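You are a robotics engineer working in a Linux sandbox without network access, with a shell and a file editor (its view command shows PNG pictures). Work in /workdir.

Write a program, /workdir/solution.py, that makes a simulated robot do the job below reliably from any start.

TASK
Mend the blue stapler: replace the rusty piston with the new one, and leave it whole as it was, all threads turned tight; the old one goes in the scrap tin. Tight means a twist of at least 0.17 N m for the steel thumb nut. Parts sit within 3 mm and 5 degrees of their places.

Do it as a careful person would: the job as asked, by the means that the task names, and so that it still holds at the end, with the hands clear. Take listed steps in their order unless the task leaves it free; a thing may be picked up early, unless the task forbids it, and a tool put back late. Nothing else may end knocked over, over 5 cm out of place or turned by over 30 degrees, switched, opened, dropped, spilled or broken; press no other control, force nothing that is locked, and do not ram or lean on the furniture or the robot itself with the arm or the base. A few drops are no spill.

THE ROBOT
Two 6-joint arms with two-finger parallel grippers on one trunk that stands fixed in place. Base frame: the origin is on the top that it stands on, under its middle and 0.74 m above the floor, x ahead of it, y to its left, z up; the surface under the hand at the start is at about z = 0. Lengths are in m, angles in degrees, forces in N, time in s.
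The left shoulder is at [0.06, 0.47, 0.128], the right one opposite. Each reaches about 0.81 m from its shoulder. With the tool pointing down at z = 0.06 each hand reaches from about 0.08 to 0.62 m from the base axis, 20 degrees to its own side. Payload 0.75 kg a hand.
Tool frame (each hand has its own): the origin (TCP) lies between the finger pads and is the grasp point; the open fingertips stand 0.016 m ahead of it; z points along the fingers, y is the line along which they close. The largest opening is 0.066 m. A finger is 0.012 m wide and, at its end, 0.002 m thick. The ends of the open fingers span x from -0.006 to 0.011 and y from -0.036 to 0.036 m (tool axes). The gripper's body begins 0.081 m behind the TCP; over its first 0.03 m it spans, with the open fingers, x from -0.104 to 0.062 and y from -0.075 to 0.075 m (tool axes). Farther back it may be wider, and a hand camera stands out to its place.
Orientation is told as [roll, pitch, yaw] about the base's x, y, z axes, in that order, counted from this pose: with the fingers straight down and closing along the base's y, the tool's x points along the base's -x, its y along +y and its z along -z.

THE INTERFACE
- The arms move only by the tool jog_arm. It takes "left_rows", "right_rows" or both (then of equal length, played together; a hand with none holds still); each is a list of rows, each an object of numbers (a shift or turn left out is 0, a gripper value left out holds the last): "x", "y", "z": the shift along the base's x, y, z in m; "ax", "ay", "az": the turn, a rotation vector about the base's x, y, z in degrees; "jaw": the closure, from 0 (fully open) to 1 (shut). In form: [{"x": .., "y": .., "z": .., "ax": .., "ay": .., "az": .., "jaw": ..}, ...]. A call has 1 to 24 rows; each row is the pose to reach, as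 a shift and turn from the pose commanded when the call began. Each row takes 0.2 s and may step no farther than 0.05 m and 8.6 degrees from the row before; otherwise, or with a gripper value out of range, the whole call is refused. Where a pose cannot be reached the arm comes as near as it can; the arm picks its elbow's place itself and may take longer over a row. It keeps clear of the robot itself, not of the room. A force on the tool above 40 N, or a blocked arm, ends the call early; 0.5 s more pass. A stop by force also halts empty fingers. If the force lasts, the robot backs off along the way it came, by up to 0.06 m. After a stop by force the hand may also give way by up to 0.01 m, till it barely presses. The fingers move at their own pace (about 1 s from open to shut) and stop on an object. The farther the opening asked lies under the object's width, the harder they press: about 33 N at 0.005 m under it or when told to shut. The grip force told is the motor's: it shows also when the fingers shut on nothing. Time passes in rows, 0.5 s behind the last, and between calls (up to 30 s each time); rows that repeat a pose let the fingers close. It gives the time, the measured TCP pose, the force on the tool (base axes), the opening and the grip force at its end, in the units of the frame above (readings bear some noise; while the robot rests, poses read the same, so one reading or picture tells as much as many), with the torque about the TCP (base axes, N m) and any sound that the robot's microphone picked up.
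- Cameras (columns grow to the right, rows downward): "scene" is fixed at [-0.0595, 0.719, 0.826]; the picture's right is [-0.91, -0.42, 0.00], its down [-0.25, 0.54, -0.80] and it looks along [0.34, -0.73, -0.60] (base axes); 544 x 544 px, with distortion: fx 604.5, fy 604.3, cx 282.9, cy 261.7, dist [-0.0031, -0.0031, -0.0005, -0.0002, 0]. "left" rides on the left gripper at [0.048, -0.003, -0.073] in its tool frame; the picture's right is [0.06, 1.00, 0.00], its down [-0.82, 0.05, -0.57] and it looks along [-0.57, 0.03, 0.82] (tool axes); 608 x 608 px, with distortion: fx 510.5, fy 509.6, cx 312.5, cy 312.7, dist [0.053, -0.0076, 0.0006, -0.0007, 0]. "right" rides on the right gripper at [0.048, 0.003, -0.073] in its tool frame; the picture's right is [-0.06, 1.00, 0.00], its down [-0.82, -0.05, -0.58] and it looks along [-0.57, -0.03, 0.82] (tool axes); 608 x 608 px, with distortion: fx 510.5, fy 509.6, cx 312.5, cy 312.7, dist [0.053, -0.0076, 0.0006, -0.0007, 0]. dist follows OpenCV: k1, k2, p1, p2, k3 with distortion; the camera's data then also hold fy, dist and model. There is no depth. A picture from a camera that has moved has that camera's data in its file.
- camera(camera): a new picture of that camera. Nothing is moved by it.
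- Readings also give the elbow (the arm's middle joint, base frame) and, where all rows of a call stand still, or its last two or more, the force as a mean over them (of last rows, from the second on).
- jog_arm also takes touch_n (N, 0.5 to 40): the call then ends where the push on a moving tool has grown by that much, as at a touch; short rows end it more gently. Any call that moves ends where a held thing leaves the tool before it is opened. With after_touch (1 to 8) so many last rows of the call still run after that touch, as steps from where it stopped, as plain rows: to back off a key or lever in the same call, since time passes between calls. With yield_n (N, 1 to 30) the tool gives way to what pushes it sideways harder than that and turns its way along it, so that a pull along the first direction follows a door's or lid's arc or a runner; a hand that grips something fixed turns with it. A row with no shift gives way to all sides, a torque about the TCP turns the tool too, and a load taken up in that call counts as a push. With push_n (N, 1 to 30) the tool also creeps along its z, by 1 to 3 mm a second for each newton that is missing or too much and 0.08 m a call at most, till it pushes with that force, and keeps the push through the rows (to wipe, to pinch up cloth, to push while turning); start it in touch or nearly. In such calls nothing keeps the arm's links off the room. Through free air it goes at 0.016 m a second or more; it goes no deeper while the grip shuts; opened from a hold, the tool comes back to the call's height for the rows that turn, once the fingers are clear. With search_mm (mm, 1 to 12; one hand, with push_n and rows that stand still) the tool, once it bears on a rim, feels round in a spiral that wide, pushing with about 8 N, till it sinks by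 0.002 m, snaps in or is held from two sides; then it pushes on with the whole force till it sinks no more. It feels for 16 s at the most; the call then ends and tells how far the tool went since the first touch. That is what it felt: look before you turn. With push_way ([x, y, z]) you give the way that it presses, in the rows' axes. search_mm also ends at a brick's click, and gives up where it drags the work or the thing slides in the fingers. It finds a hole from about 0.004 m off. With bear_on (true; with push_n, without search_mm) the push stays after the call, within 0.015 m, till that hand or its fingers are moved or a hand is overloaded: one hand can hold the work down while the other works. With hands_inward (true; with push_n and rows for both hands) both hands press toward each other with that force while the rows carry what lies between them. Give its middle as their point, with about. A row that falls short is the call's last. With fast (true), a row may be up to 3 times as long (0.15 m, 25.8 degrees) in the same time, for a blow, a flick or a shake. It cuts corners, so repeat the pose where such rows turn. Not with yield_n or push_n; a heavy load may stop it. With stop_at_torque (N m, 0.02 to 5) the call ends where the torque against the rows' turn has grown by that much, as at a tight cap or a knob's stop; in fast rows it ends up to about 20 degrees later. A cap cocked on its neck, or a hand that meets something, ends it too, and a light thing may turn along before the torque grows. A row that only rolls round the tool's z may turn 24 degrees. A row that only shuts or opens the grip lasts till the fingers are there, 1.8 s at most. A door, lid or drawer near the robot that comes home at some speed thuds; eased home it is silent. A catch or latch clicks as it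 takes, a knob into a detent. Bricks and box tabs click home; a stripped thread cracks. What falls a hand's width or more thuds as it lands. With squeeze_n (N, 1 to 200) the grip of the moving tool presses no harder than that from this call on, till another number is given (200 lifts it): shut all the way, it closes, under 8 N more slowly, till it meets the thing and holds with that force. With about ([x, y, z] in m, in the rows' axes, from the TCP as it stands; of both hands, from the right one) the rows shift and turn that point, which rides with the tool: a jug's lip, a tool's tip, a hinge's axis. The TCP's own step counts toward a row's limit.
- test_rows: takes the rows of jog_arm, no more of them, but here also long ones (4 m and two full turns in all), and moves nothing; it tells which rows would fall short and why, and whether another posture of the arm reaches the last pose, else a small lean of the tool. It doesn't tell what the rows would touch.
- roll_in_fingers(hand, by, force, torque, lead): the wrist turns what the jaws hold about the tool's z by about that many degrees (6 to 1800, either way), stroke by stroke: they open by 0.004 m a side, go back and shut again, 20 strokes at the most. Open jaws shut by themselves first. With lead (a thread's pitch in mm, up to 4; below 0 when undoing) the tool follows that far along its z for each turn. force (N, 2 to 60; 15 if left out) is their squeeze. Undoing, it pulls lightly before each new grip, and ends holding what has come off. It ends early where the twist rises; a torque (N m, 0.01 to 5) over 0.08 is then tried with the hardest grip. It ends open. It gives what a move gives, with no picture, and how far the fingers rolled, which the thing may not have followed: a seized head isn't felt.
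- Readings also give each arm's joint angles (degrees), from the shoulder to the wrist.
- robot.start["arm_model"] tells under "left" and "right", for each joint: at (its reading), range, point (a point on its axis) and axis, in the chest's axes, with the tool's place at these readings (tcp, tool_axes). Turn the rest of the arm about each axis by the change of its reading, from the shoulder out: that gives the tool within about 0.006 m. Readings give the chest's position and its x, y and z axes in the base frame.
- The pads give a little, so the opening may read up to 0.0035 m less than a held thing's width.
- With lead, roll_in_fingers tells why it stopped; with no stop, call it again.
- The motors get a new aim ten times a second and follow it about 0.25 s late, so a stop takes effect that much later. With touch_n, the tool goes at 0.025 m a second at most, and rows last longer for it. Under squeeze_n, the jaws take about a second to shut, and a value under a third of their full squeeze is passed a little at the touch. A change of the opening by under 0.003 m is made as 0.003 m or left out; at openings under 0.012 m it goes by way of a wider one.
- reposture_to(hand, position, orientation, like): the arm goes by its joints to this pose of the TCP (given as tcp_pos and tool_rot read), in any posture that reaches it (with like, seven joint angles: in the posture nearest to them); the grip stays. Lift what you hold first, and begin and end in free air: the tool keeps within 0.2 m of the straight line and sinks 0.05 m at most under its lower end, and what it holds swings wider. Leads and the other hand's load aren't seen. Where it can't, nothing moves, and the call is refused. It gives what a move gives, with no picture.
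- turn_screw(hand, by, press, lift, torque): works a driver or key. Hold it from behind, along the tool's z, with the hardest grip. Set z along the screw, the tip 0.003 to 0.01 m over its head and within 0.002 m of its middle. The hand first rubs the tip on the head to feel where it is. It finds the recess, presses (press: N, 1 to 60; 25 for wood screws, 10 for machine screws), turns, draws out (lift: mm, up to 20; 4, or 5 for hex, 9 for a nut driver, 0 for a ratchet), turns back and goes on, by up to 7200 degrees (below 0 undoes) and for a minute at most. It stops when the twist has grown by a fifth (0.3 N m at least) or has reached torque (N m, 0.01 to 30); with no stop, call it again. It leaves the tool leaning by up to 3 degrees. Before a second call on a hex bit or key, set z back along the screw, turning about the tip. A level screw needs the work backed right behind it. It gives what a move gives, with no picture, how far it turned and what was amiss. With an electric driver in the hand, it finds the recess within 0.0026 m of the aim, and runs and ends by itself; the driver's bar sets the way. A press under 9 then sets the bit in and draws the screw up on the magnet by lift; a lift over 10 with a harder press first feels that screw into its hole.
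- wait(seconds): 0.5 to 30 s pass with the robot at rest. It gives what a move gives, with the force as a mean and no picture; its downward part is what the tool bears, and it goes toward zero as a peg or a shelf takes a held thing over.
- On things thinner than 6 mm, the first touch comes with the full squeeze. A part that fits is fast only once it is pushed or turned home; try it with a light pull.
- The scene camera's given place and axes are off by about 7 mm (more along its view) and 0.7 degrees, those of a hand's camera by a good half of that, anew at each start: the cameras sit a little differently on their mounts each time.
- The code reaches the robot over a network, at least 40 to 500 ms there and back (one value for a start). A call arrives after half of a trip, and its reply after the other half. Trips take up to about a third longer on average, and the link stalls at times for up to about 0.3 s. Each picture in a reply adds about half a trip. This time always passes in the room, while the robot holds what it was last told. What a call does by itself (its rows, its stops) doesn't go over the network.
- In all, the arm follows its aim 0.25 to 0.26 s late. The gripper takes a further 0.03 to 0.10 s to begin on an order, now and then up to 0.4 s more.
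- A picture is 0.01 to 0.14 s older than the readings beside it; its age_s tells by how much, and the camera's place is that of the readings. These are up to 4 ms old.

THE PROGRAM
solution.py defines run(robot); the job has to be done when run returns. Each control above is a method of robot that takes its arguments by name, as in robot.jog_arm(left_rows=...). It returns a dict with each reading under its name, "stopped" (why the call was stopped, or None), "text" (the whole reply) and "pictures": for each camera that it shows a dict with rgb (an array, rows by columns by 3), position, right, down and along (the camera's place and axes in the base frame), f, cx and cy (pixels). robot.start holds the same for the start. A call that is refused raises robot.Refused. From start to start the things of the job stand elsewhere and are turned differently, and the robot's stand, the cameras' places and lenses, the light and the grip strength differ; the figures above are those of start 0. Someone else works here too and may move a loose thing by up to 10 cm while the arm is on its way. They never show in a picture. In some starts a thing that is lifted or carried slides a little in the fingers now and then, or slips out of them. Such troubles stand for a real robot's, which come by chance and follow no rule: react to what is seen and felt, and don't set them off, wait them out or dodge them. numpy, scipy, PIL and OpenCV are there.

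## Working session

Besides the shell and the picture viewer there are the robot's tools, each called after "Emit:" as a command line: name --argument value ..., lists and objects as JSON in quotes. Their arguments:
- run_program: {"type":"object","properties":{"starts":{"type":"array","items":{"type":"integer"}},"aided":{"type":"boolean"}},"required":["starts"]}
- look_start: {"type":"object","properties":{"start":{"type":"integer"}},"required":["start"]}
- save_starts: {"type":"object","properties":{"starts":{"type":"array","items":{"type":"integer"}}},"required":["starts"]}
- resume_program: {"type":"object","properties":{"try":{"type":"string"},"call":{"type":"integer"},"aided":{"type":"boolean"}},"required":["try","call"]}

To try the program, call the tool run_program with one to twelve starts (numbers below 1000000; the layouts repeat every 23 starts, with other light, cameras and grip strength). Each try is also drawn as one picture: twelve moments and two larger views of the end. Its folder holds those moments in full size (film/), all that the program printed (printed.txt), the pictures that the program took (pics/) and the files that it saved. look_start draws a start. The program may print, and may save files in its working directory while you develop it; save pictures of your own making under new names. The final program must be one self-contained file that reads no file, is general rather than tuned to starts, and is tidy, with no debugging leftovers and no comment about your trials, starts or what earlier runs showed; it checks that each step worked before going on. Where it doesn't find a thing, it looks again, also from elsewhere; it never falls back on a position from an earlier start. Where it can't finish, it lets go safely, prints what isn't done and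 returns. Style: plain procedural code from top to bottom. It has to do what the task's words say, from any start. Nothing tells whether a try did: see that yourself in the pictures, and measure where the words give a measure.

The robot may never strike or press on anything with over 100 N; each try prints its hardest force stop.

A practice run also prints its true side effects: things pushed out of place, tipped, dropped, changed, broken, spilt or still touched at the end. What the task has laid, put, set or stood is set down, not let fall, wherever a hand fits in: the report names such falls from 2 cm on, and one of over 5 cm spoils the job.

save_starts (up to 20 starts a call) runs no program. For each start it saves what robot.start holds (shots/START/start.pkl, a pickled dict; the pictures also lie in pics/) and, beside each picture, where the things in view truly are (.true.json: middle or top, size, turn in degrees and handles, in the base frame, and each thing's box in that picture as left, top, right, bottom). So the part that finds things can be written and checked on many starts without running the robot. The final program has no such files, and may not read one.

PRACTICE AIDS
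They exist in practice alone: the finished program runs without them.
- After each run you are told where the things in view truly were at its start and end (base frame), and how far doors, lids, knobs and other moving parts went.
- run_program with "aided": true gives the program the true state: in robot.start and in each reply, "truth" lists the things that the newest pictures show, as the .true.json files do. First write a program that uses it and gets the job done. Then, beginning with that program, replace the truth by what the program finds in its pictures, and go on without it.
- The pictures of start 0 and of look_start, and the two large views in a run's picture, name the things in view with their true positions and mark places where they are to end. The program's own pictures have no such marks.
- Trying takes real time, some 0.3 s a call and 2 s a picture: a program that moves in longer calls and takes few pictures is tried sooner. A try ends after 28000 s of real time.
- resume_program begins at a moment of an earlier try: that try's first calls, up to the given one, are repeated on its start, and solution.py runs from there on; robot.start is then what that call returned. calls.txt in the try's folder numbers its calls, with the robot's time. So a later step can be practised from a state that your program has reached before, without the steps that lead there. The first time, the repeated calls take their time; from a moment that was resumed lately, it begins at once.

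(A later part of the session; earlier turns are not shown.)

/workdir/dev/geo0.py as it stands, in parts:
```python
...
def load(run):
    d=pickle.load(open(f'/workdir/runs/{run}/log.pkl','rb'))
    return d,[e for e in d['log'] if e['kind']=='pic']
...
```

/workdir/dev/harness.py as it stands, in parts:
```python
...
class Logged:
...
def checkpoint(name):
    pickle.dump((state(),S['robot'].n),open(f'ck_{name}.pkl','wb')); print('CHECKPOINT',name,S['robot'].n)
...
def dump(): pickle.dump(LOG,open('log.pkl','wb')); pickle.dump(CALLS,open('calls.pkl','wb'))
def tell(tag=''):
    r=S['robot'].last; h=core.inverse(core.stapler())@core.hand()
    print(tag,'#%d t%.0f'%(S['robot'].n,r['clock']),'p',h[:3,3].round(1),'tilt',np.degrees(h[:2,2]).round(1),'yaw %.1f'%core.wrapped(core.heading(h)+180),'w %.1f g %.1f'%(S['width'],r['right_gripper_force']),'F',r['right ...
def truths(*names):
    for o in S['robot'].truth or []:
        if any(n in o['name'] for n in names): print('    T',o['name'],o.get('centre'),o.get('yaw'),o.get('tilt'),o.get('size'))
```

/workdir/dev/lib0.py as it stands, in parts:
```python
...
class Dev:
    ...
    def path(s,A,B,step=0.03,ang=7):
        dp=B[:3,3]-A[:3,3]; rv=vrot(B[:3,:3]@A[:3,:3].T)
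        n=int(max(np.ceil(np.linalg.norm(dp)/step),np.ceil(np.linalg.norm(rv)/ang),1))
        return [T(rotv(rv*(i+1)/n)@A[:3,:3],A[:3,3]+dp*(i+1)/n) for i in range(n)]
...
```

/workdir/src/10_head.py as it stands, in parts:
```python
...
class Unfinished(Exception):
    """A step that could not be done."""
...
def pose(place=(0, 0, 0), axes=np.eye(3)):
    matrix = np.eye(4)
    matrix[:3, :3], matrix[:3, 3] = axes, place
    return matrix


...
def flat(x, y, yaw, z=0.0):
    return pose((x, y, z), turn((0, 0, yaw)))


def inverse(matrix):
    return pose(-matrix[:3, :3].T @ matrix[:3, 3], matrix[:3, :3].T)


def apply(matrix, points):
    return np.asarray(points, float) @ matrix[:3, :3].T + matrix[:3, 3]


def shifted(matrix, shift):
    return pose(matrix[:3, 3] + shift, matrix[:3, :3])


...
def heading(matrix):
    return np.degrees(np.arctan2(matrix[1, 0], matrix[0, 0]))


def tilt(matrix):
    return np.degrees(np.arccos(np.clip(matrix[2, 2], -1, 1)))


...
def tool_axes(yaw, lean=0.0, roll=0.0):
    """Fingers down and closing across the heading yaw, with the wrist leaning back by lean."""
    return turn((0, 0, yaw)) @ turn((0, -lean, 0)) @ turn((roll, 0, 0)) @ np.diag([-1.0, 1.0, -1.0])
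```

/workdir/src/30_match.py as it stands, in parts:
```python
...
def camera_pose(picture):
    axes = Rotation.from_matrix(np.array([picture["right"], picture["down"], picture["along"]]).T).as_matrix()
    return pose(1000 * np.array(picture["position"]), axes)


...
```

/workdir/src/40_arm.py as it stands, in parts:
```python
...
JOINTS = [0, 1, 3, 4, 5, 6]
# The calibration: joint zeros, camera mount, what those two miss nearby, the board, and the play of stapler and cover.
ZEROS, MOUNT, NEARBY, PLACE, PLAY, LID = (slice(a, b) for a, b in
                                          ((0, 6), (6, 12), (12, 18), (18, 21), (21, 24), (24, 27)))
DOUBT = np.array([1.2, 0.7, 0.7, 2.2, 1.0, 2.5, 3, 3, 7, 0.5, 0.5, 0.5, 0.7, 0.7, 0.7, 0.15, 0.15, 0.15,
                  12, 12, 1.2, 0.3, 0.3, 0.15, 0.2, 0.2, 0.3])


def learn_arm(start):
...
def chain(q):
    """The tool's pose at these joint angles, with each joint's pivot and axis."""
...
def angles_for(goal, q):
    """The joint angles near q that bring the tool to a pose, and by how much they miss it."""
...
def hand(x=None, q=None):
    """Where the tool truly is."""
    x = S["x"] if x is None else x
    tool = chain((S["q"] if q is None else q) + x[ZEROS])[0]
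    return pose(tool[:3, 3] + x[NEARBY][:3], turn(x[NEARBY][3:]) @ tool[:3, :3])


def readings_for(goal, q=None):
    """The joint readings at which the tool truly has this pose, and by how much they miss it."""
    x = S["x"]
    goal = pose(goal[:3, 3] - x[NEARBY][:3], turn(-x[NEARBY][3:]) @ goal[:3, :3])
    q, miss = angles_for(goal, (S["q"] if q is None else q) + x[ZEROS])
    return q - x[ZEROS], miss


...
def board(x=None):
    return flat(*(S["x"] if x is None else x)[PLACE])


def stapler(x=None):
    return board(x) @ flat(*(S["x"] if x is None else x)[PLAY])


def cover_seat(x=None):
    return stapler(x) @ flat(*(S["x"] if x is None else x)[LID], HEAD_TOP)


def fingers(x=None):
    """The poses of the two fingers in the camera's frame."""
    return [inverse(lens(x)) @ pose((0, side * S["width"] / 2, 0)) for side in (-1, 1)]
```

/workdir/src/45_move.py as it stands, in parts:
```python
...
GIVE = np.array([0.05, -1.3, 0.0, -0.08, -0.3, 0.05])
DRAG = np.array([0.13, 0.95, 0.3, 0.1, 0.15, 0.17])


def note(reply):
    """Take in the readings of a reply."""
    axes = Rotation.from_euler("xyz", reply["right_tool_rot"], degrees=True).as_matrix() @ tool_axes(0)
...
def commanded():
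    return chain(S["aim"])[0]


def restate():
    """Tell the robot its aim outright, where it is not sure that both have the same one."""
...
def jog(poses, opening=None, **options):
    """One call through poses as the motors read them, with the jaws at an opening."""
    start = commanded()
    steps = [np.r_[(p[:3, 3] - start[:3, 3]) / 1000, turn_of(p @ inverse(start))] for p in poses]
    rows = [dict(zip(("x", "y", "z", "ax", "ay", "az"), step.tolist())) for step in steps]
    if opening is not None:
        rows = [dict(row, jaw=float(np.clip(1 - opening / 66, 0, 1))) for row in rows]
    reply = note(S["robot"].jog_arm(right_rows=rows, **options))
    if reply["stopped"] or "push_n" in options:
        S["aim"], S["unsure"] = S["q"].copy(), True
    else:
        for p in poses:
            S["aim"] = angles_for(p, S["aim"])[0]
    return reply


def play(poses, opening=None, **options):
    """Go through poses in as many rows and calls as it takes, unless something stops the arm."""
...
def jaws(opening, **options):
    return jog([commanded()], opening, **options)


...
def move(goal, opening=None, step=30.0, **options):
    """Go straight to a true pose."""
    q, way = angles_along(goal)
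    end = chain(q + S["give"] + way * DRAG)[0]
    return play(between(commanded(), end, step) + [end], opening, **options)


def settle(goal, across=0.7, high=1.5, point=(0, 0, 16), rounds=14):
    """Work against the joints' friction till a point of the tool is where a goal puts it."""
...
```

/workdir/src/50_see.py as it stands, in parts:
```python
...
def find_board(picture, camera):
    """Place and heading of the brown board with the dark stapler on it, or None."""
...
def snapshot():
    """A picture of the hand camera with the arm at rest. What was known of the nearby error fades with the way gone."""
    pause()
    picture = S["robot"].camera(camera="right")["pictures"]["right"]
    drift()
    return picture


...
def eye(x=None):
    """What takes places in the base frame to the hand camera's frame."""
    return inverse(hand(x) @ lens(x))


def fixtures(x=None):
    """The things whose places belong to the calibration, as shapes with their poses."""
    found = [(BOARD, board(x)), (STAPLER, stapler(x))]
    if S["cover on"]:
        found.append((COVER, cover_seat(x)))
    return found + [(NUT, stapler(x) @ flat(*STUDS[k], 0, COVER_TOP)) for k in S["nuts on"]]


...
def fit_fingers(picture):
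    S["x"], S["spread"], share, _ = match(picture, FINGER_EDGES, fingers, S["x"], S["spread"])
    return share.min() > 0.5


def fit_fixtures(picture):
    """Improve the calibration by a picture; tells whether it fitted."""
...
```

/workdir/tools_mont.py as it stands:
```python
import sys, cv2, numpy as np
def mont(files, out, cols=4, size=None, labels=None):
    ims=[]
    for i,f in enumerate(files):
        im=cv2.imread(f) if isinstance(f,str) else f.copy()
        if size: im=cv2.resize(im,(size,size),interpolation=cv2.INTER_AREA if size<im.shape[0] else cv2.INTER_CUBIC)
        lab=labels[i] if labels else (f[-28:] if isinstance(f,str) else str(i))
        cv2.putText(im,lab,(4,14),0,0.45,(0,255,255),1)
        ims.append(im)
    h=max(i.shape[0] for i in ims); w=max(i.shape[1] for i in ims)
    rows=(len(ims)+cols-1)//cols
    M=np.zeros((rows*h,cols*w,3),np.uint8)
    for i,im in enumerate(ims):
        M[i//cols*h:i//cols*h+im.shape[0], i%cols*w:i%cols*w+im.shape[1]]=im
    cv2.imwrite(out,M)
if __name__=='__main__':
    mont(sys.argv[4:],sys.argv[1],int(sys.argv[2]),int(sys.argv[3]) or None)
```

```bash
cd /workdir; for f in dev/core.py dev/harness.py dev/common.py dev/build.py solution.py; do echo "=== $f"; cat $f; done
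```

```text
=== dev/core.py
import sys,pickle,time,glob,os,json
sys.path.insert(0,'/workdir/dev'); sys.path.insert(0,'/workdir')
import build
from tools_mont import mont
exec(compile(build.source(),'core_src','exec'))
np.set_printoptions(precision=2,suppress=True,linewidth=200)
def overlay(picture,forms,places,blockers=(),im=None,scale=1):
    if im is None:
        im=picture['rgb'][...,::-1].copy()
        if scale!=1: im=cv2.resize(im,None,fx=scale,fy=scale,interpolation=cv2.INTER_CUBIC)
    owner,pts,spots,normal,w=samples(picture,forms,places,list(blockers))
    if len(spots):
        off,found=edge_offsets(picture,spots,normal,2)
        for u,o,f in zip(spots,off,found):
            cv2.circle(im,tuple(int(a) for a in np.round(((u+.5)*scale-.5)*16)),16,(0,255,0) if f and abs(o)<1.2 else (0,0,255),-1,cv2.LINE_AA,4)
    return im
def wire(picture,things,im,col=(255,255,0),scale=1):
    for form,place in things:
        for planes,pts in form['solids']:
            P=apply(place,pts); P=P[P[:,2]>3]
            if len(P)<3: continue
            h=cv2.convexHull((pixels(picture,P).clip(-3000,3000)*scale).astype(np.int32)); cv2.polylines(im,[h],True,col,1)
    return im
=== dev/harness.py
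import core, pickle, copy, numpy as np, traceback
from core import S
LOG=[];CALLS=[]
class Logged:
    def __init__(s,robot,n=0,quiet=False): s._r=robot; s.n=n; s.start=robot.start; s.Refused=robot.Refused; s.last=robot.start; s.quiet=quiet; s.truth=None
    def __getattr__(s,name):
        f=getattr(s._r,name)
        def g(**kw):
            s.n+=1
            r=f(**kw)
            CALLS.append(dict(n=s.n,name=name,kw=kw,r={k:v for k,v in r.items() if k!='pictures'},aim=S.get('aim',np.zeros(6)).copy()))
            if name=='camera':
                s.truth=r.get('truth')
                LOG.append(dict(n=s.n,pic={k:v for k,v in r['pictures'][kw['camera']].items()},cam=kw['camera'],truth=r.get('truth'),S=state(),r=s.last))
            else:
                if 'right_tcp_pos' in r: s.last={k:v for k,v in r.items() if k!='pictures'}
                extra=[l for l in r['text'].split('\n') if not l.startswith(('left_','right_','chest','clock')) and 'joints allow' not in l and l.strip()]
                if extra and not s.quiet: print('   !',s.n,name,r.get('clock'),extra)
            return r
        return g
def state(): return copy.deepcopy({k:v for k,v in S.items() if k!='robot'})
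def checkpoint(name):
    pickle.dump((state(),S['robot'].n),open(f'ck_{name}.pkl','wb')); print('CHECKPOINT',name,S['robot'].n)
def restore(robot,run,name):
    st,n=pickle.load(open(f'/workdir/runs/{run}/ck_{name}.pkl','rb')); S.update(st); S['robot']=Logged(robot,n)
def dump(): pickle.dump(LOG,open('log.pkl','wb')); pickle.dump(CALLS,open('calls.pkl','wb'))
def tell(tag=''):
    r=S['robot'].last; h=core.inverse(core.stapler())@core.hand()
    print(tag,'#%d t%.0f'%(S['robot'].n,r['clock']),'p',h[:3,3].round(1),'tilt',np.degrees(h[:2,2]).round(1),'yaw %.1f'%core.wrapped(core.heading(h)+180),'w %.1f g %.1f'%(S['width'],r['right_gripper_force']),'F',r['right_force'],'M',r['right_ft_torque'],'lead',(S['aim']-S['q']).round(2),'q',S['q'].round(1))
def truths(*names):
    for o in S['robot'].truth or []:
        if any(n in o['name'] for n in names): print('    T',o['name'],o.get('centre'),o.get('yaw'),o.get('tilt'),o.get('size'))
=== dev/common.py
from core import *
from harness import *
def at(x,y,z,yaw,lean=0,roll=0): return stapler()@pose((x,y,z),tool_axes(yaw,lean,roll))
def look(tag=''):
    p=snapshot(); h0=inverse(board())@hand(); ok=fit_fixtures(p); h1=inverse(board())@hand()
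    print('look',tag,'#',S['robot'].n,ok,S['fit'][0].round(2),S['fit'][1].round(),'d',(h1[:3,3]-h0[:3,3]).round(2))
    return p
def begin(robot):
    S['robot']=Logged(robot); st=robot.start
    learn_arm(st); S.update({'cover on':True,'nuts on':[0,1],'give':GIVE.copy(),'unsure':True,'trace':[]}); restate()
    p=st['pictures']['scene']; S['x'][PLACE]=find_board(p,camera_pose(p))
    p=snapshot(); print(fit_fingers(p),fit_fixtures(p)); tell()
    for g in [(-30,-130,310,0,10),(-20,-70,270,60,15),(0,-30,250,90,18),(-10,-34,240,20,15)]:
        move(at(*g)); tell('moved'); look()
def roll(by,rise=0.0,opening=None,**kw):
    """by: change of the last joint"""
    start=chain(S['aim'])[0]; n=int(abs(by)/23)+1
    rows=[dict(zip(("x","y","z","ax","ay","az"),np.r_[0,0,rise*k/n/1000,start[:3,2]*by*k/n].tolist())) for k in range(1,n+1)]
    if opening is not None: rows=[dict(r,jaw=1-opening/66) for r in rows]
    r=note(S['robot'].jog_arm(right_rows=rows,**kw))
    if r['stopped']: S['aim']=S['q'].copy(); S['unsure']=True
    else:
        S['aim'][5]+=by; S['aim']=angles_for(shifted(chain(S['aim'])[0],(0,0,rise)),S['aim'])[0]
    return r
def nudge(d,**kw): return play([shifted(chain(S['aim'])[0],d)],**kw)

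def trace(): print('   settle',' '.join(S['trace']),S['give']); S['trace'].clear()
def nutz(k):
    return [o for o in S['robot'].truth if 'nut' in o['name'] and (o['centre'][1]>-.03)==(k==0)][0]['centre'][2]*1000
def tipped(place,axes,point=(0,0,16.5)): return pose(np.array(place)-axes@np.array(point),axes)
def toward(place):
    d=np.array(place)-S['pivots'][1]; return np.degrees(np.arctan2(d[1],d[0]))
=== dev/build.py
import glob
def source(upto='99'):
    return ''.join(open(f).read() for f in sorted(glob.glob('/workdir/src/*.py')) if f.split('/')[-1][:2]<=upto)
if __name__=='__main__':
    open('/workdir/solution.py','w').write(source().rstrip()+'\n')
=== solution.py
import sys; sys.path.insert(0,'/workdir/dev')
from common import *
def run(robot):
    try:
        restore(robot,'015_start13','s7')
        jaws(34); S['spread'][PLAY,PLAY]+=np.diag([1,1,.3]); look(); print(S['x'][PLAY]); truths('nut')
        lean=10.5
        for k in range(9):
            c=apply(stapler(),(0,34,185.5)); yaw=toward(c)
            roll(-165-S['aim'][5]); tell('back')
            g=tipped(c+(0,0,nutz(0)-188),tool_axes(yaw,lean)); q=readings_for(g)[0]; q[5]=S['q'][5]; g=hand(q=q)
            settle(g,1.2,1.5); trace()
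            a=S['q']+S['give']; a[1]+=0.6; play([chain(a)[0]],0,squeeze_n=15); tell('shut')
            r=roll(330,-0.9,stop_at_torque=0.15); tell('turned')
            p=snapshot(); truths('nut'); checkpoint('s%d'%k)
            if r['stopped'] and 'torque' in r['stopped']:
                jaws(0,squeeze_n=200); tell('hard')
                for i in range(14):
                    roll(3); tell('tight')
                    if i%3==0: snapshot(); truths('nut')
                break
            jaws(34)
    finally:
        dump()
```

View /workdir/start0/pics/000_scene.png

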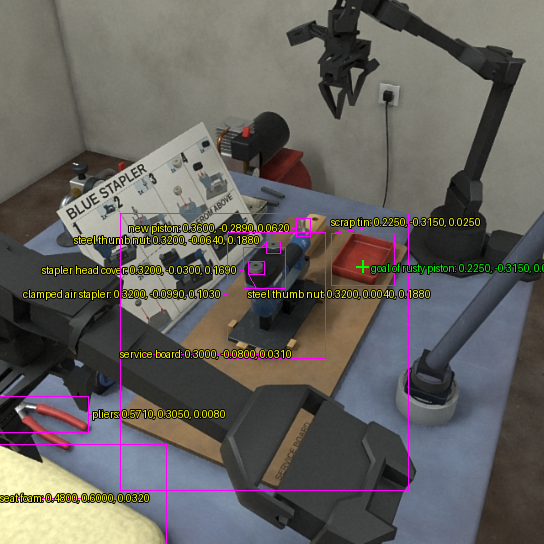

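```bash
cd /workdir; ls runs/015_start0 runs/015_start0/pics runs/014_start0/pics; cat shots/0/pics/*scene*.true.json | head -150; cat runs/015_start0/printed.txt | head -80
```

```text
runs/014_start0/pics:
074_right.json
074_right.png
080_right.json
080_right.png
093_right.json
093_right.png
101_right.json
101_right.png
110_right.json
110_right.png
117_right.json
117_right.png
129_right.json
129_right.png
138_right.json
138_right.png
147_right.json
147_right.png
155_right.json
155_right.png
165_right.json
165_right.png
176_right.json
176_right.png
184_right.json
184_right.png
194_right.json
194_right.png
204_right.json
204_right.png
211_right.json
211_right.png

runs/015_start0:
calls.pkl
calls.txt
ck_down.pkl
ck_s0.pkl
ck_s1.pkl
ck_s2.pkl
ck_s3.pkl
ck_s4.pkl
ck_s5.pkl
ck_s6.pkl
ck_s7.pkl
film
film.png
log.pkl
pics
printed.txt
solution.py

runs/015_start0/pics:
000_left.json
000_left.png
000_right.json
000_right.png
000_scene.json
000_scene.png
003_right.json
003_right.png
007_right.json
007_right.png
011_right.json
011_right.png
014_right.json
014_right.png
018_right.json
018_right.png
045_right.json
045_right.png
051_right.json
051_right.png
057_right.json
057_right.png
060_right.json
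060_right.png
064_right.json
064_right.png
067_right.json
067_right.png
070_right.json
070_right.png
074_right.json
074_right.png
076_right.json
076_right.png
084_right.json
084_right.png
088_right.json
088_right.png
091_right.json
091_right.png
095_right.json
095_right.png
098_right.json
098_right.png
101_right.json
101_right.png
104_right.json
104_right.png
116_right.json
116_right.png
127_right.json
127_right.png
139_right.json
139_right.png
150_right.json
150_right.png
160_right.json
160_right.png
170_right.json
170_right.png
{"time_s": 0.0, "things": [{"name": "new piston", "centre": [0.36, -0.289, 0.062], "size": [0.031, 0.031, 0.084], "yaw": -90.0, "tilt": 0, "foot_top_z": [0.02, 0.104], "box": [296, 218, 310, 236]}, {"name": "stapler head cover", "centre": [0.32, -0.03, 0.169], "size": [0.09, 0.052, 0.024], "yaw": -90.0, "tilt": 0, "foot_top_z": [0.157, 0.181], "box": [243, 247, 285, 288]}, {"name": "steel thumb nut", "centre": [0.32, 0.004, 0.188], "size": [0.025, 0.025, 0.014], "yaw": -90.0, "tilt": 0, "foot_top_z": [0.181, 0.195], "box": [248, 261, 264, 274]}, {"name": "steel thumb nut", "centre": [0.32, -0.064, 0.188], "size": [0.025, 0.025, 0.014], "yaw": -90.0, "tilt": 0, "foot_top_z": [0.181, 0.195], "box": [266, 241, 280, 253]}, {"name": "scrap tin", "top": [0.225, -0.315, 0.016], "size": [0.128, 0.088], "yaw": -90.0}, {"name": "scrap tin", "centre": [0.225, -0.315, 0.025], "size": [0.14, 0.1, 0.025], "yaw": -90.0, "tilt": 0, "foot_top_z": [0.012, 0.037], "box": [331, 233, 394, 285]}, {"name": "seat foam", "centre": [0.48, 0.6, 0.032], "corners": [[0.705, 0.793, 0.02], [0.284, 0.823, 0.02], [0.255, 0.406, 0.02], [0.676, 0.377, 0.02]], "top_z": 0.057, "box": [-3, 444, 166, 547]}, {"name": "clamped air stapler", "centre": [0.32, -0.099, 0.103], "size": [0.248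, 0.11, 0.181], "yaw": -90.0, "tilt": 0, "foot_top_z": [0.012, 0.193], "box": [227, 232, 325, 358]}, {"name": "bare seat pad", "centre": [0.48, 0.6, 0.008], "size": [0.45, 0.455, 0.015], "yaw": -94.0, "tilt": 0, "foot_top_z": [0.0, 0.015]}, {"name": "service board", "centre": [0.3, -0.08, 0.031], "size": [0.68, 0.3, 0.062], "yaw": -90.0, "tilt": 0, "foot_top_z": [0.0, 0.062], "box": [120, 213, 408, 490]}, {"name": "pliers", "centre": [0.571, 0.305, 0.008], "size": [0.173, 0.04, 0.016], "yaw": -2.0, "tilt": 1, "foot_top_z": [-0.002, 0.017], "handles": [[0.531, 0.314, 0.007]], "box": [-2, 396, 88, 432]}]}True True
 #3 t3 p [ -32.3 -270.8  373.3] tilt [ 0.4 -0.7] yaw -2.6 w 66.0 g 0.2 F [0.0, 0.2, 1.4] M [0.01, -0.04, 0.0] lead [-0.12 -0.02 -0.06  0.12 -0.01  0.01] q [ 36.2  -7.6  70.   -0.1 118.2  36. ]
moved #4 t5 p [ -31.1 -131.6  309. ] tilt [9.8 0.1] yaw -0.1 w 66.0 g 0.0 F [-1.6, -3.5, -3.3] M [-0.02, 0.05, 0.02] lead [ 0.28  0.13 -1.08 -0.4  -0.13  0.09] q [ 57.1   2.7  71.8  -7.4 100.3  53. ]
look  # 6 True [0.93 0.   0.72 0.   0.98] [94.  0. 28.  0. 28.] d [-1.19 -0.84 -0.19]
moved #7 t10 p [-20.1 -70.6 270.4] tilt [ 7.6 12.8] yaw 59.6 w 66.0 g 0.1 F [-0.7, 0.5, 1.6] M [-0.08, 0.06, -0.04] lead [-0.15 -0.15 -0.09  0.23 -0.3  -0.56] q [56.2  6.2 75.6  1.5 83.7 -5.8]
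look  # 9 True [1.   0.94 0.91 0.93 0.96] [78. 16. 59. 23. 31.] d [-0.28 -0.32  0.3 ]
moved #10 t13 p [ -0.8 -30.5 247.9] tilt [ 0.3 17.4] yaw 90.0 w 66.0 g 0.0 F [-3.9, -3.9, -2.2] M [0.01, -0.05, 0.0] lead [-0.32 -0.16 -0.92  0.49  0.24 -0.32] q [ 53.1  15.2  68.1  10.9  82.8 -39.3]
look  # 12 True [0.99 0.85 0.98 1.   1.  ] [90. 13. 82. 28. 48.] d [ 0.29 -0.21 -0.34]
moved #13 t17 p [-11.6 -34.7 238.9] tilt [14.   5.4] yaw 20.1 w 66.0 g 0.2 F [-1.9, -5.1, -2.8] M [0.12, -0.02, 0.0] lead [ 0.05  0.2  -1.35 -0.18  0.62  0.12] q [62.3 15.2 69.3 -9.4 84.5 39.9]
look  # 15 True [0.91 0.   0.9  0.   1.  ] [19.  3. 78.  0. 42.] d [-0.31  0.6   0.3 ]
2 0 [ 60.8  43.   28.7   0.7 106.8  -2.5] every row is in reach
2 20 miss
4 0 [ 60.8  39.1  35.8   0.7 101.5  -2.5] every row is in reach
4 20 [ 60.8  42.8  24.9   0.7 108.7  -2.5] every row is in reach
5 0 [60.8 37.5 38.8  0.7 99.1 -2.5] every row is in reach
5 20 [ 60.8  40.4  29.6   0.7 105.5  -2.5] every row is in reach
6 0 [60.8 36.1 41.4  0.7 96.9 -2.5] every row is in reach
6 20 [ 60.8  38.4  33.3   0.7 102.7  -2.5] every row is in reach
7 0 [60.8 34.7 43.9  0.7 94.8 -2.5] every row is in reach
7 20 [ 60.8  36.6  36.6   0.7 100.2  -2.5] every row is in reach
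8 0 [60.8 33.4 46.2  0.7 92.8 -2.5] every row is in reach
8 20 [60.8 35.1 39.4  0.7 97.9 -2.5] every row is in reach
10 0 [60.8 31.1 50.5  0.7 88.9 -2.5] every row is in reach
10 20 [60.8 32.3 44.5  0.7 93.6 -2.5] every row is in reach
11 0 [60.8 30.  52.4  0.7 87.  -2.5] every row is in reach
11 20 [60.8 31.  46.8  0.7 91.6 -2.5] every row is in reach
12 0 [60.8 28.9 54.4  0.7 85.2 -2.5] every row is in reach
12 20 [60.8 29.8 48.9  0.7 89.6 -2.5] every row is in reach
13 0 [60.8 27.9 56.2  0.7 83.3 -2.5] every row is in reach
13 20 [60.8 28.7 51.   0.7 87.7 -2.5] every row is in reach
14 0 [60.8 26.9 58.   0.7 81.5 -2.5] every row is in reach
14 20 [60.8 27.6 53.   0.7 85.8 -2.5] every row is in reach
15 0 [60.8 26.  59.7  0.7 79.8 -2.6] every row is in reach
15 20 [60.8 26.6 54.8  0.7 84.  -2.5] every row is in reach
look  # 41 True [1.   0.   0.97 0.96 0.  ] [49.  0. 57. 47.  0.] d [ 0.34 -0.23 -0.81]
   settle 0.2/2.9/0.1 1.2/2.9/0.2 0.2/1.4/0.1 [ 0.03 -1.56 -0.05 -0.07 -0.2   0.  ]
look  # 46 True [1.   1.   0.98 0.96 1.  ] [31.  6. 47. 53.  6.] d [-0.27  0.21  0.32]
CHECKPOINT down 46
back #47 t32 p [ -1.5  32.3 202. ] tilt [3.5 6.2] yaw -105.7 w 34.1 g 0.1 F [4.7, 8.1, 2.5] M [-0.09, 0.06, 0.02] lead [-0.03 -2.46 -0.59  0.02  0.27  0.51] q [ 60.9  34.5  44.5   0.6  94.3 164.5]
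   settle 0.4/1.3/0.2 [ 0.03 -1.56 -0.05 -0.07 -0.2   0.  ]
shut #48 t33 p [ -1.5  30.6 203.7] tilt [3.5 6. ] yaw -106.1 w 23.7 g 19.1 F [2.4, 3.3, -0.1] M [-0.18, 0.05, 0.03] lead [ 0.03 -2.29 -0.53  0.11 -0.15  0.18] q [ 60.8  34.3  44.4   0.5  94.8 164.8]
   turned #49 t34 p [  0.2  31.  204.3] tilt [3.8 6.3] yaw -52.3 w 24.2 g 21.0 F [3.1, 3.5, -0.8] M [-0.18, 0.21, -0.02] lead [ 0.15 -2.25 -0.56  0.13  0.24 -0.89] q [ 60.7  34.3  44.4   0.5  94.4 110.9]
   turned #52 t36 p [  0.7  32.3 205.5] tilt [3.9 6.7] yaw 2.5 w 24.2 g 20.7 F [4.8, 7.7, 0.4] M [-0.06, -0.01, -0.04] lead [ 0.14 -2.34 -0.26  0.06  0.44 -0.64] q [60.7 34.4 44.   0.6 94.3 55.6]
   turned #55 t39 p [ -1.5  33.1 206.2] tilt [3.9 6.8] yaw 57.8 w 23.9 g 19.5 F [1.7, 4.0, -3.5] M [0.24, 0.03, -0.01] lead [-0.11 -2.2  -0.39  0.06  0.46 -0.85] q [61.  34.3 44.1  0.6 94.3  0.9]
   turned #58 t41 p [ -3.1  32.9 206.7] tilt [3.7 6.6] yaw 113.1 w 23.9 g 20.6 F [0.3, 0.6, -12.2] M [0.14, 0.09, -0.02] lead [-0.24 -2.2  -0.3   0.03  0.1  -0.95] q [ 61.1  34.3  44.    0.6  94.7 -54. ]
   turned #61 t44 p [ -3.8  32.1 206.9] tilt [3.4 6.5] yaw 168.0 w 24.2 g 20.1 F [-0.9, 1.1, -1.5] M [0.02, -0.02, -0.05] lead [-0.18 -2.06 -0.53 -0.16  0.02 -0.62] q [  61.    34.1   44.1    0.8   94.8 -109.4]
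   turned #64 t46 p [ -3.1  31.2 207. ] tilt [3.5 6.5] yaw -137.2 w 23.9 g 19.5 F [0.9, 1.2, -0.7] M [0.05, 0.01, -0.03] lead [-0.1  -1.83 -0.95 -0.07  0.28 -0.76] q [  61.    33.9   44.5    0.7   94.6 -164.2]
    T steel thumb nut [0.318, 0.003, 0.189] -123.0 0 [0.025, 0.025, 0.014]
    T steel thumb nut [0.319, -0.065, 0.188] -90.0 0 [0.025, 0.025, 0.014]
CHECKPOINT s0 68
back #70 t53 p [ -2.3  31.6 212.1] tilt [3.7 7.1] yaw -105.5 w 33.8 g 0.0 F [0.6, 2.2, 0.5] M [-0.03, -0.01, 0.03] lead [ 0.03 -1.76 -0.12 -0.27 -0.04  0.81] q [ 60.8  33.9  43.7   0.9  94.9 164.2]
   settle 0.8/-7.7/1.1 0.6/-1.3/0.4 [ 0.06 -1.36 -0.1  -0.1  -0.14 -0.02]
shut #72 t56 p [ -2.2  32.3 204.3] tilt [3.2 6.5] yaw -105.6 w 24.2 g 9.0 F [0.3, 2.7, 8.7] M [-0.09, 0.1, -0.02] lead [ 0.1  -0.23 -0.97 -0.49  0.59 -0.08] q [ 60.8  34.3  44.3   1.   94.4 164.3]
   turned #73 t57 p [ -2.6  32.1 204.3] tilt [3.2 6.2] yaw -51.1 w 24.4 g 10.8 F [-3.3, -2.9, 1.0] M [0.0, 0.07, -0.01] lead [ 0.04 -0.48 -0.52 -0.43  0.08 -0.73] q [ 60.9  34.6  43.8   1.   95.  109.9]
   turned #76 t59 p [ -2.7  31.8 204.4] tilt [3.3 5.9] yaw 3.6 w 24.4 g 10.2 F [-3.8, -4.1, -0.6] M [0.1, 0.03, -0.01] lead [-0.05 -0.71 -0.12 -0.19 -0.38 -0.68] q [61.  34.8 43.4  0.7 95.5 54.9]
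   turned #79 t62 p [ -2.2  31.8 204.5] tilt [3.5 5.8] yaw 58.9 w 24.2 g 8.8 F [-2.9, -2.2, 0.6] M [0.12, 0.13, -0.03] lead [-0.12 -0.86  0.15  0.12 -0.57 -0.64] q [61.  35.  43.1  0.4 95.7 -0.2]
   turned #82 t64 p [ -2.3  32.5 202.1] tilt [3.7 5.7] yaw 114.0 w 24.4 g 10.3 F [0.5, 1.9, 8.3] M [-0.14, 0.19, -0.01] lead [-0.26 -0.76 -0.56  0.39  0.1  -0.83] q [ 61.2  34.9  43.7   0.2  95.1 -55. ]
   turned #85 t67 p [ -2.4  32.8 199. ] tilt [3.4 5.8] yaw 168.8 w 24.4 g 9.7 F [-1.0, 0.1, -0.4] M [0.09, -0.04, -0.06] lead [-0.16 -0.58 -1.49  0.07  0.87 -0.6 ] q [  61.1   34.7   44.6    0.5   94.3 -110.2]
   turned #88 t69 p [ -2.   32.5 198.9] tilt [3.1 5.9] yaw -136.1 w 24.2 g 8.5 F [-3.5, -4.2, -1.5] M [0.08, -0.07, -0.02] lead [ 0.04 -0.65 -1.41 -0.31  0.78 -0.42] q [  60.9   34.8   44.5    0.9   94.5 -165.4]
    T steel thumb nut [0.319, 0.003, 0.19] -151.0 0 [0.025, 0.025, 0.014]
    T steel thumb nut [0.319, -0.065, 0.188] -90.0 0 [0.025, 0.025, 0.014]
CHECKPOINT s1 92
back #94 t76 p [ -1.1  33.3 198.1] tilt [2.8 5.9] yaw -105.6 w 34.1 g 0.0 F [2.1, 4.1, 1.8] M [-0.02, 0.0, -0.04] lead [ 0.19 -1.13 -0.72 -0.6   0.48  0.84] q [ 60.7  35.3  43.8   1.1  94.8 164.2]
   settle 1.3/7.3/0.6 1.3/6.1/0.7 1.0/1.7/0.6 0.8/3.1/0.5 0.5/-1.3/0.8 [ 0.19 -1.48 -0.43 -0.59  0.18  0.18]
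shut #99 t82 p [ -2.6  32.1 207.4] tilt [3.7 6.5] yaw -105.5 w 24.7 g 9.9 F [-0.4, -0.5, -1.7] M [0.17, -0.03, 0.01] lead [ 0.12 -2.31 -0.81 -0.46  0.37  0.13] q [ 61.   34.1  44.1   0.6  94.6 164.3]
   ! 100 jog_arm 84.8 ['stopped in row 6 (right hand): the held thing left the tool; the commanded pose is now the measured one']
turned #100 t85 p [ -2.8  30.1 216.2] tilt [4.1 6.5] yaw 2.6 w 0.0 g 12.2 F [-2.2, -6.7, -3.5] M [0.07, -0.08, -0.04] lead [0. 0. 0. 0. 0. 0.] q [61.1 34.1 42.4  0.2 96.3 55.8]
    T steel thumb nut [0.318, 0.003, 0.19] -80.0 0 [0.025, 0.025, 0.014]
    T steel thumb nut [0.319, -0.065, 0.188] -90.0 0 [0.025, 0.025, 0.014]
CHECKPOINT s2 102
back #104 t89 p [ -2.6  29.2 221.3] tilt [4.6 4.6] yaw -105.7 w 34.1 g 0.1 F [-3.5, -7.9, -3.6] M [0.05, -0.09, -0.02] lead [-0.45 -2.05  4.72  1.45 -4.01  0.39] q [ 61.5  36.2  37.7  -1.2 100.3 164.6]
   settle 1.3/7.3/1.4 1.0/4.9/1.1 1.0/0.7/0.8 [ 0.04 -2.11 -0.29 -0.34 -0.03  0.09]
shut #108 t93 p [ -2.6  31.6 205.2] tilt [3.5 5.9] yaw -105.7 w 24.2 g 8.5 F [1.2, 2.6, -3.4] M [0.12, 0.01, -0.02] lead [-0.17 -2.37 -0.97 -0.2   0.47 -0.02] q [ 61.   34.7  43.5   0.5  95.4 164.5]
turned #109 t97 p [ -2.5  32.  209.9] tilt [3.7 6.1] yaw -136.5 w 24.2 g 8.5 F [-1.6, 2.0, -5.4] M [0.1, -0.06, -0.01] lead [-0.22 -2.38 -0.23 -0.09  0.05 -0.57] q [  61.1   34.8   42.4    0.4   96.  -164.9]
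    T steel thumb nut [0.318, 0.003, 0.191] -106.0 0 [0.025, 0.025, 0.014]
    T steel thumb nut [0.319, -0.065, 0.188] -90.0 0 [0.025, 0.025, 0.014]
CHECKPOINT s3 111
back #113 t103 p [ -0.8  30.1 213.7] tilt [3.9 6.2] yaw -105.7 w 34.1 g 0.1 F [2.2, 4.3, 1.2] M [0.02, -0.02, 0.01] lead [ 0.02 -2.21  0.22 -0.04 -0.4   0.66] q [ 60.9  34.6  42.    0.3  96.5 164.3]
   settle 2.0/-7.3/0.6 1.2/-5.1/0.5 0.9/-2.5/0.6 0.5/-1.2/0.3 [-0.01 -1.24 -0.4  -0.12  0.13 -0.04]
shut #117 t107 p [ -2.4  31.2 204.6] tilt [3.2 5.5] yaw -105.6 w 24.4 g 9.4 F [-1.5, -2.2, 3.2] M [0.02, 0.07, -0.07] lead [-0.17 -0.53 -0.47  0.06 -0.1  -0.16] q [ 61.   35.1  42.9   0.6  96.  164.3]
```

```bash
cd /workdir; python3 tools_mont.py tmp/m.png 3 500 runs/015_start0/pics/003_right.png runs/015_start0/pics/007_right.png runs/015_start0/pics/011_right.png runs/015_start0/pics/014_right.png runs/015_start0/pics/018_right.png runs/015_start0/pics/051_right.png; ls pics tmp | head -80
```

```text
pics:

tmp:
a.png
b.png
ba_004_start0.pkl
ba_004_start13.pkl
m.png
m1.png
m2.png
m3.png
sift_004_start0.pkl
sift_004_start13.pkl
```

View /workdir/tmp/m.png

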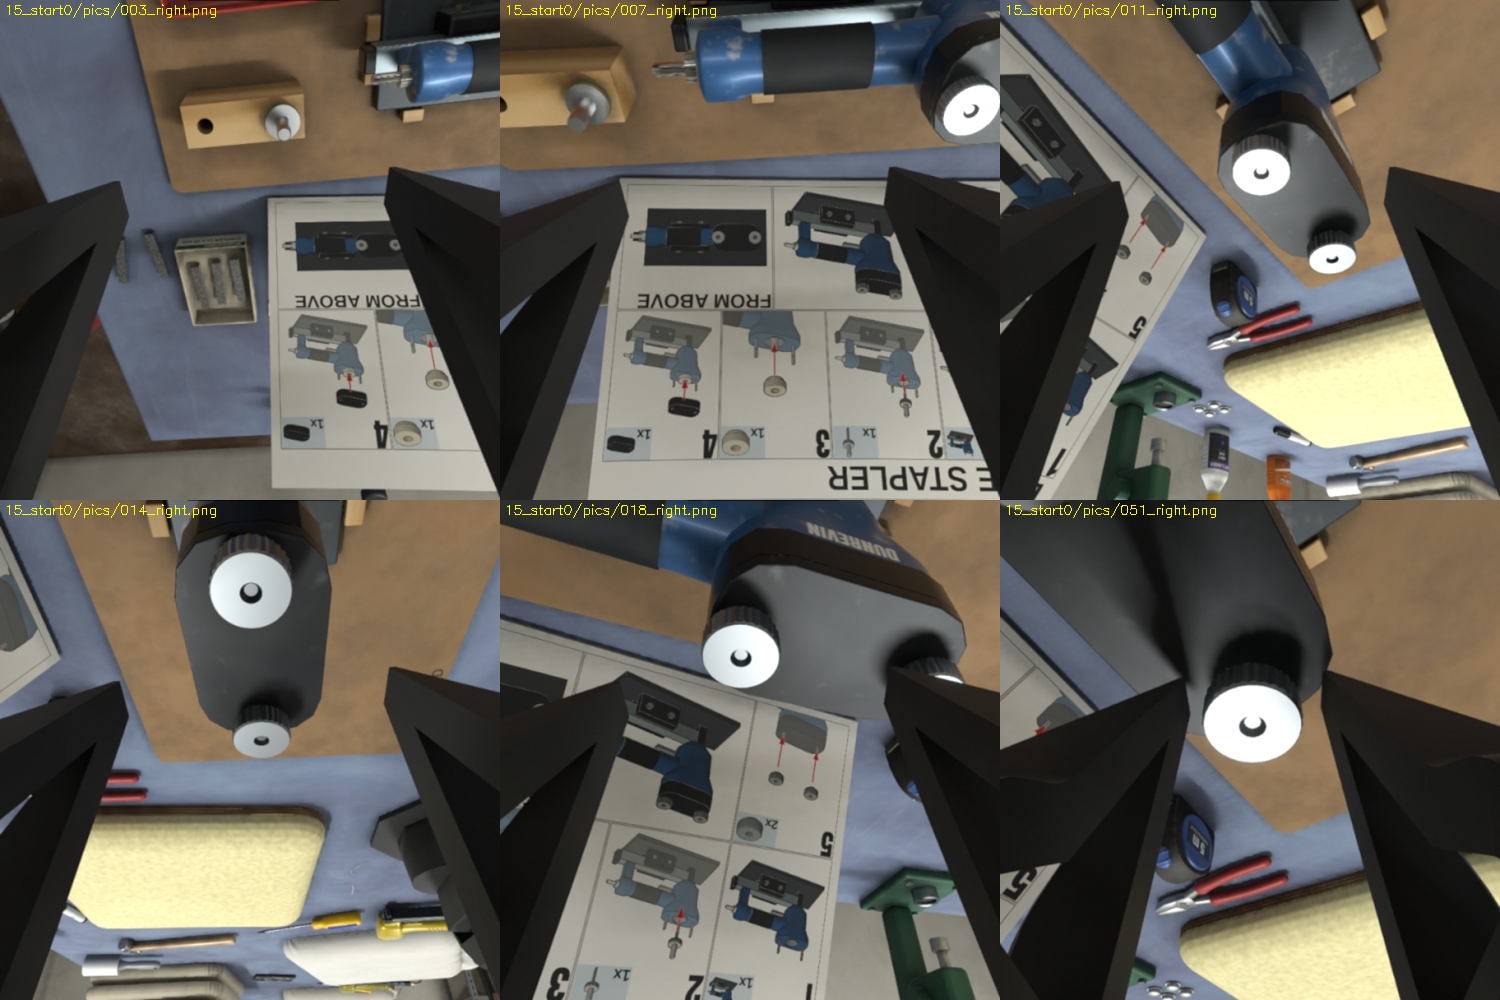

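```bash
cd /workdir; python3 - <<'E'
import pickle
s=pickle.load(open('shots/0/start.pkl','rb'))
print(s['arm_model']['right']['range'])
E
python3 - <<'E'
import re
p='/workdir/src/40_arm.py'; s=open(p).read()
s=s.replace('''# The calibration: joint zeros, camera mount, what those two miss nearby, the board, and the play of stapler and cover.
ZEROS, MOUNT, NEARBY, PLACE, PLAY, LID = (slice(a, b) for a, b in
                                          ((0, 6), (6, 12), (12, 18), (18, 21), (21, 24), (24, 27)))
DOUBT = np.array([1.2, 0.7, 0.7, 2.2, 1.0, 2.5, 3, 3, 7, 0.5, 0.5, 0.5, 0.7, 0.7, 0.7, 0.15, 0.15, 0.15,
                  12, 12, 1.2, 0.3, 0.3, 0.15, 0.2, 0.2, 0.3])''','''# The calibration: joint zeros, camera mount, what those two miss nearby, the board,
# the play of stapler and cover, and how far each nut stands above the cover.
ZEROS, MOUNT, NEARBY, PLACE, PLAY, LID, RISE = (
    slice(a, b) for a, b in ((0, 6), (6, 12), (12, 18), (18, 21), (21, 24), (24, 27), (27, 29)))
DOUBT = np.array([1.2, 0.7, 0.7, 2.2, 1.0, 2.5, 3, 3, 7, 0.5, 0.5, 0.5, 0.7, 0.7, 0.7, 0.15, 0.15, 0.15,
                  12, 12, 1.2, 0.3, 0.3, 0.15, 0.2, 0.2, 0.3, 0.05, 0.05])''')
s=s.replace('''def fingers(x=None):''','''def nut_seat(k, x=None):
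    return stapler(x) @ flat(*STUDS[k], 0, COVER_TOP + (S["x"] if x is None else x)[RISE][k])


def loosen(part, doubt):
    """Allow for a change in a part of the calibration."""
    S["spread"][part, part] += np.diag(np.square(doubt))


def fingers(x=None):''')
open(p,'w').write(s)
p='/workdir/src/50_see.py'; s=open(p).read()
s=s.replace('''[(NUT, stapler(x) @ flat(*STUDS[k], 0, COVER_TOP)) for k in S["nuts on"]]''','''[(NUT, nut_seat(k, x)) for k in S["nuts on"]]''')
open(p,'w').write(s)
p='/workdir/src/45_move.py'; s=open(p).read()
s+='''def roll(by, rise=0.0, **options):
    """Turn the last joint alone, while the hand rises a little."""
    axis, count = commanded()[:3, 2], int(abs(by) / 23) + 1
    steps = np.outer(np.arange(1, count + 1) / count, np.r_[0, 0, rise / 1000, axis * by])
    reply = note(S["robot"].jog_arm(right_rows=[dict(zip(ROW, step.tolist())) for step in steps], **options))
    if reply["stopped"]:
        S["aim"], S["unsure"] = S["q"].copy(), True
    else:
        S["aim"][5] += by
        S["aim"] = angles_for(shifted(commanded(), rise * UP), S["aim"])[0]
    return reply


def toward(place):
    """The heading from the shoulder to a place."""
    way = np.array(place) - S["pivots"][1]
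    return np.degrees(np.arctan2(way[1], way[0]))


def tipped(place, axes):
    """The tool's pose with its fingertips at a place."""
    return pose(np.array(place) - TIP * axes[:, 2], axes)


def least_lean(place, yaw, room=20.0):
    """How far the wrist must lean back for the fingertips to reach a place, and some room above it, with ease."""
    for lean in np.arange(0, 40, 0.5):
        q, miss = readings_for(tipped(place + room * UP, tool_axes(yaw, lean)), READY)
        if miss < 0.1 and q[2] > 24:
            return lean
    raise Unfinished("a place is out of reach")


'''
s=s.replace('''rows = [dict(zip(("x", "y", "z", "ax", "ay", "az"), step.tolist())) for step in steps]''','''rows = [dict(zip(ROW, step.tolist())) for step in steps]''')
s=s.replace('''DRAG = np.array([0.13, 0.95, 0.3, 0.1, 0.15, 0.17])
''','''DRAG = np.array([0.13, 0.95, 0.3, 0.1, 0.15, 0.17])
READY = np.array([55.0, 15.0, 70.0, 0.0, 95.0, 0.0])  # a posture with the hand over the board
ROW = ("x", "y", "z", "ax", "ay", "az")
TIP = 16.5  # from the grasp point to the fingertips
''')
open(p,'w').write(s)
E
cat > dev/common.py <<'E'
from core import *
from harness import *
def at(x,y,z,yaw,lean=0,roll=0): return stapler()@pose((x,y,z),tool_axes(yaw,lean,roll))
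def dlook(tag=''):
    p=snapshot(); h0=inverse(board())@hand(); ok=fit_fixtures(p); h1=inverse(board())@hand()
    print('look',tag,'#',S['robot'].n,ok,S['fit'][0].round(2),S['fit'][1].round(),'d',(h1[:3,3]-h0[:3,3]).round(2),'play',S['x'][PLAY],'lid',S['x'][LID],'rise',S['x'][RISE])
    return p
def dbegin(robot):
    S['robot']=Logged(robot); st=robot.start
    learn_arm(st); S.update({'cover on':True,'nuts on':[0,1],'give':GIVE.copy(),'unsure':True,'trace':[]}); restate()
    p=st['pictures']['scene']; S['x'][PLACE]=find_board(p,camera_pose(p))
    p=snapshot(); print(fit_fingers(p),fit_fixtures(p)); tell()
    for g in [(-30,-130,310,0,10),(-20,-70,270,60,15),(0,-30,250,90,18),(-10,-34,240,20,15)]:
        move(at(*g)); tell('moved'); dlook()
def nudge(d,**kw): return play([shifted(chain(S['aim'])[0],d)],**kw)
def trace(): print('   settle',' '.join(S['trace']),S['give']); S['trace'].clear()
E
cat > solution.py <<'E'
import sys; sys.path.insert(0,'/workdir/dev')
from common import *
def nut_grip(k):
    m=apply(nut_seat(k),(0,0,4.5)); yaw=toward(m)
    return tipped(m,tool_axes(yaw,least_lean(apply(stapler(),(*STUDS[k],186)),yaw)))
def shut(force):
    a=S['q']+S['give']; a[1]+=0.6
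    return play([chain(a)[0]],0,squeeze_n=force)
def stroke(k,way):
    roll(-165*way-S['aim'][5]); loosen(PLAY,[.5,.5,.2]); dlook(); truths('nut')
    q=readings_for(nut_grip(k))[0]; q[5]=S['q'][5]
    settle(hand(q=q),1.2,1.5); trace()
    shut(17); tell('shut'); q0=S['q'][5]
    r=roll(330*way,-0.9*way); tell('turned')
    S['x'][RISE][k]=np.clip(S['x'][RISE][k]-(S['q'][5]-q0)/360,0,6); loosen(RISE,0.4*np.eye(2)[k])
    jaws(34); restate()
def park(name,target,inhand,w):
    h=hand(); move(shifted(h,(0,0,30)),step=15); tell('lifted'); p=snapshot(); truths(name)
    g=target@inverse(inhand); top=hand()[2,3]+5
    over=g.copy(); over[2,3]=top
    move(over); tell('over'); move(shifted(g,(0,0,20))); tell('low'); dlook(); truths(name)
    move(shifted(g,(0,0,-3)),step=8); tell('down'); print('   left',hand()[2,3]-g[2,3]); snapshot(); truths(name)
    jaws(w); tell('open'); move(shifted(hand(),(0,0,40)),step=15); dlook(); truths(name)
    over=hand(); over[2,3]=250; move(over)
def run(robot):
    try:
        dbegin(robot)
        for k,y in ((1,-120),(0,-70)):
            g=nut_grip(k); print('lean',180-tilt(g))
            move(shifted(g,(0,0,22)),34); dlook()
            settle(shifted(nut_grip(k),(0,0,16)),1.2,4); trace()
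            move(nut_grip(k),step=8); tell('down')
            for i in range(7): stroke(k,-1)
            roll(-S['aim'][5]); dlook(); truths('nut')
            settle(nut_grip(k),1.0,1.5); trace(); shut(17); tell('shut'); checkpoint('held%d'%k)
            inhand=inverse(hand())@nut_seat(k)
            S['nuts on'].remove(k)
            yaw=heading(hand())+180
            park('nut',board()@flat(-120,y,90-yaw,12),inhand,36); checkpoint('parked%d'%k)
        for g in [(0,-40,235,90,18),(0,0,225,60,20)]:
            move(at(*g),66); dlook()
        m=apply(cover_seat(),(0,0,8)); lean=least_lean(m,90,45); print('lean',lean)
        cg=lambda: tipped(apply(cover_seat(),(0,0,8)),cover_seat()[:3,:3]@tool_axes(90,lean))
        move(shifted(cg(),(0,0,30))); dlook(); move(cg(),step=8); settle(cg()); trace(); dlook(); checkpoint('atcover')
        shut(25); tell('shut'); inhand=inverse(hand())@cover_seat(); S['cover on']=False
        move(shifted(hand(),(0,0,15)),step=5); tell('up'); snapshot(); truths('')
        park('cover',board()@flat(-120,20,0,12),inhand,66); checkpoint('coveroff')
        for g in [(-10,-30,250,60,20),(0,0,225,90,20),(0,0,215,20,20),(0,30,220,90,30)]:
            move(at(*g),66); dlook(); truths('')
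        checkpoint('seen')
    finally:
        dump()
E
python3 - <<'E'
import sys; sys.path.insert(0,'/workdir/dev')
from common import *
for n in (0,13):
    st=pickle.load(open(f'/workdir/shots/{n}/start.pkl','rb')); learn_arm(st)
    S['x'][PLACE]=[320 if n==0 else 370,-30,0]
    for k in (0,1):
        m=apply(stapler(),(*STUDS[k],186)); print(n,k,least_lean(m,toward(m)))
    m=apply(cover_seat(),(0,0,8)); print(least_lean(m,90,45), least_lean(m,toward(m),45),least_lean(m,toward(m),100))
    for g in [(0,-40,235,90,18),(0,0,225,60,20),(-10,-30,250,60,20),(0,0,225,90,20),(0,0,215,20,20),(0,30,220,90,30),(-120,20,250,90,5),(-120,20,36,90,5)]: print(g,readings_for(at(*g),READY))
E
```

```text
[[-175.0, 175.0], [-104.0, 70.0], [0.0, 0.0], [2.0, 178.0], [-175.0, 175.0], [-105.0, 126.0], [-175.0, 175.0]]
0 0 4.0
0 1 0.0
0.0 0.0 6.0
(0, -40, 235, 90, 18) (array([ 52.48,  13.34,  73.06,  11.02,  79.38, -38.26]), np.float64(3.4772984188848784e-05))
(0, 0, 225, 60, 20) (array([59.35, 16.67, 70.57,  0.25, 72.8 , -0.74]), np.float64(0.0002026092057943598))
(-10, -30, 250, 60, 20) (array([58.42, 10.46, 74.66,  0.57, 74.93, -1.69]), np.float64(0.00014705260799597234))
(0, 0, 225, 90, 20) (array([ 55.05,  19.06,  67.  ,  11.56,  77.61, -35.87]), np.float64(3.703957884766781e-05))
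(0, 0, 215, 20, 20) (array([ 64.83,  20.47,  66.76, -14.19,  78.67,  45.84]), np.float64(2.1942644400902125e-06))
(0, 30, 220, 90, 30) (array([ 54.94,  18.63,  71.41,  18.34,  65.84, -39.08]), np.float64(0.0002693867658100769))
(-120, 20, 250, 90, 5) (array([ 72.47,  22.99,  53.9 ,   1.51,  98.38, -17.31]), np.float64(3.3004819935412404e-05))
(-120, 20, 36, 90, 5) (array([ 72.47,  28.07,  87.55,   1.74,  59.66, -18.4 ]), np.float64(0.0010067666253007646))
13 0 10.5
13 1 0.0
5.0 4.0 13.0
(0, -40, 235, 90, 18) (array([ 47.51,  20.55,  62.39,  12.09,  83.77, -42.45]), np.float64(0.0004040014520217346))
(0, 0, 225, 60, 20) (array([54.09, 22.97, 60.97,  2.07, 76.22, -6.1 ]), np.float64(0.00016171628035151382))
(-10, -30, 250, 60, 20) (array([52.85, 16.59, 65.91,  2.49, 77.7 , -7.3 ]), np.float64(0.00026449978863610663))
(0, 0, 225, 90, 20) (array([ 50.18,  26.46,  55.38,  12.72,  82.77, -39.76]), np.float64(0.0002091392433639604))
(0, 0, 215, 20, 20) (array([ 59.46,  26.08,  57.91, -12.7 ,  80.58,  39.8 ]), np.float64(0.00016901307452749014))
(0, 30, 220, 90, 30) (array([ 50.06,  25.62,  60.53,  19.8 ,  71.12, -42.65]), np.float64(0.0012246662659188283))
(-120, 20, 250, 90, 5) (array([ 66.78,  28.07,  45.62,   1.99, 101.75, -22.79]), np.float64(6.380846358448664e-05))
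(-120, 20, 36, 90, 5) (array([ 66.78,  31.16,  82.19,   2.2 ,  62.11, -24.23]), np.float64(0.000485717253034533))
```

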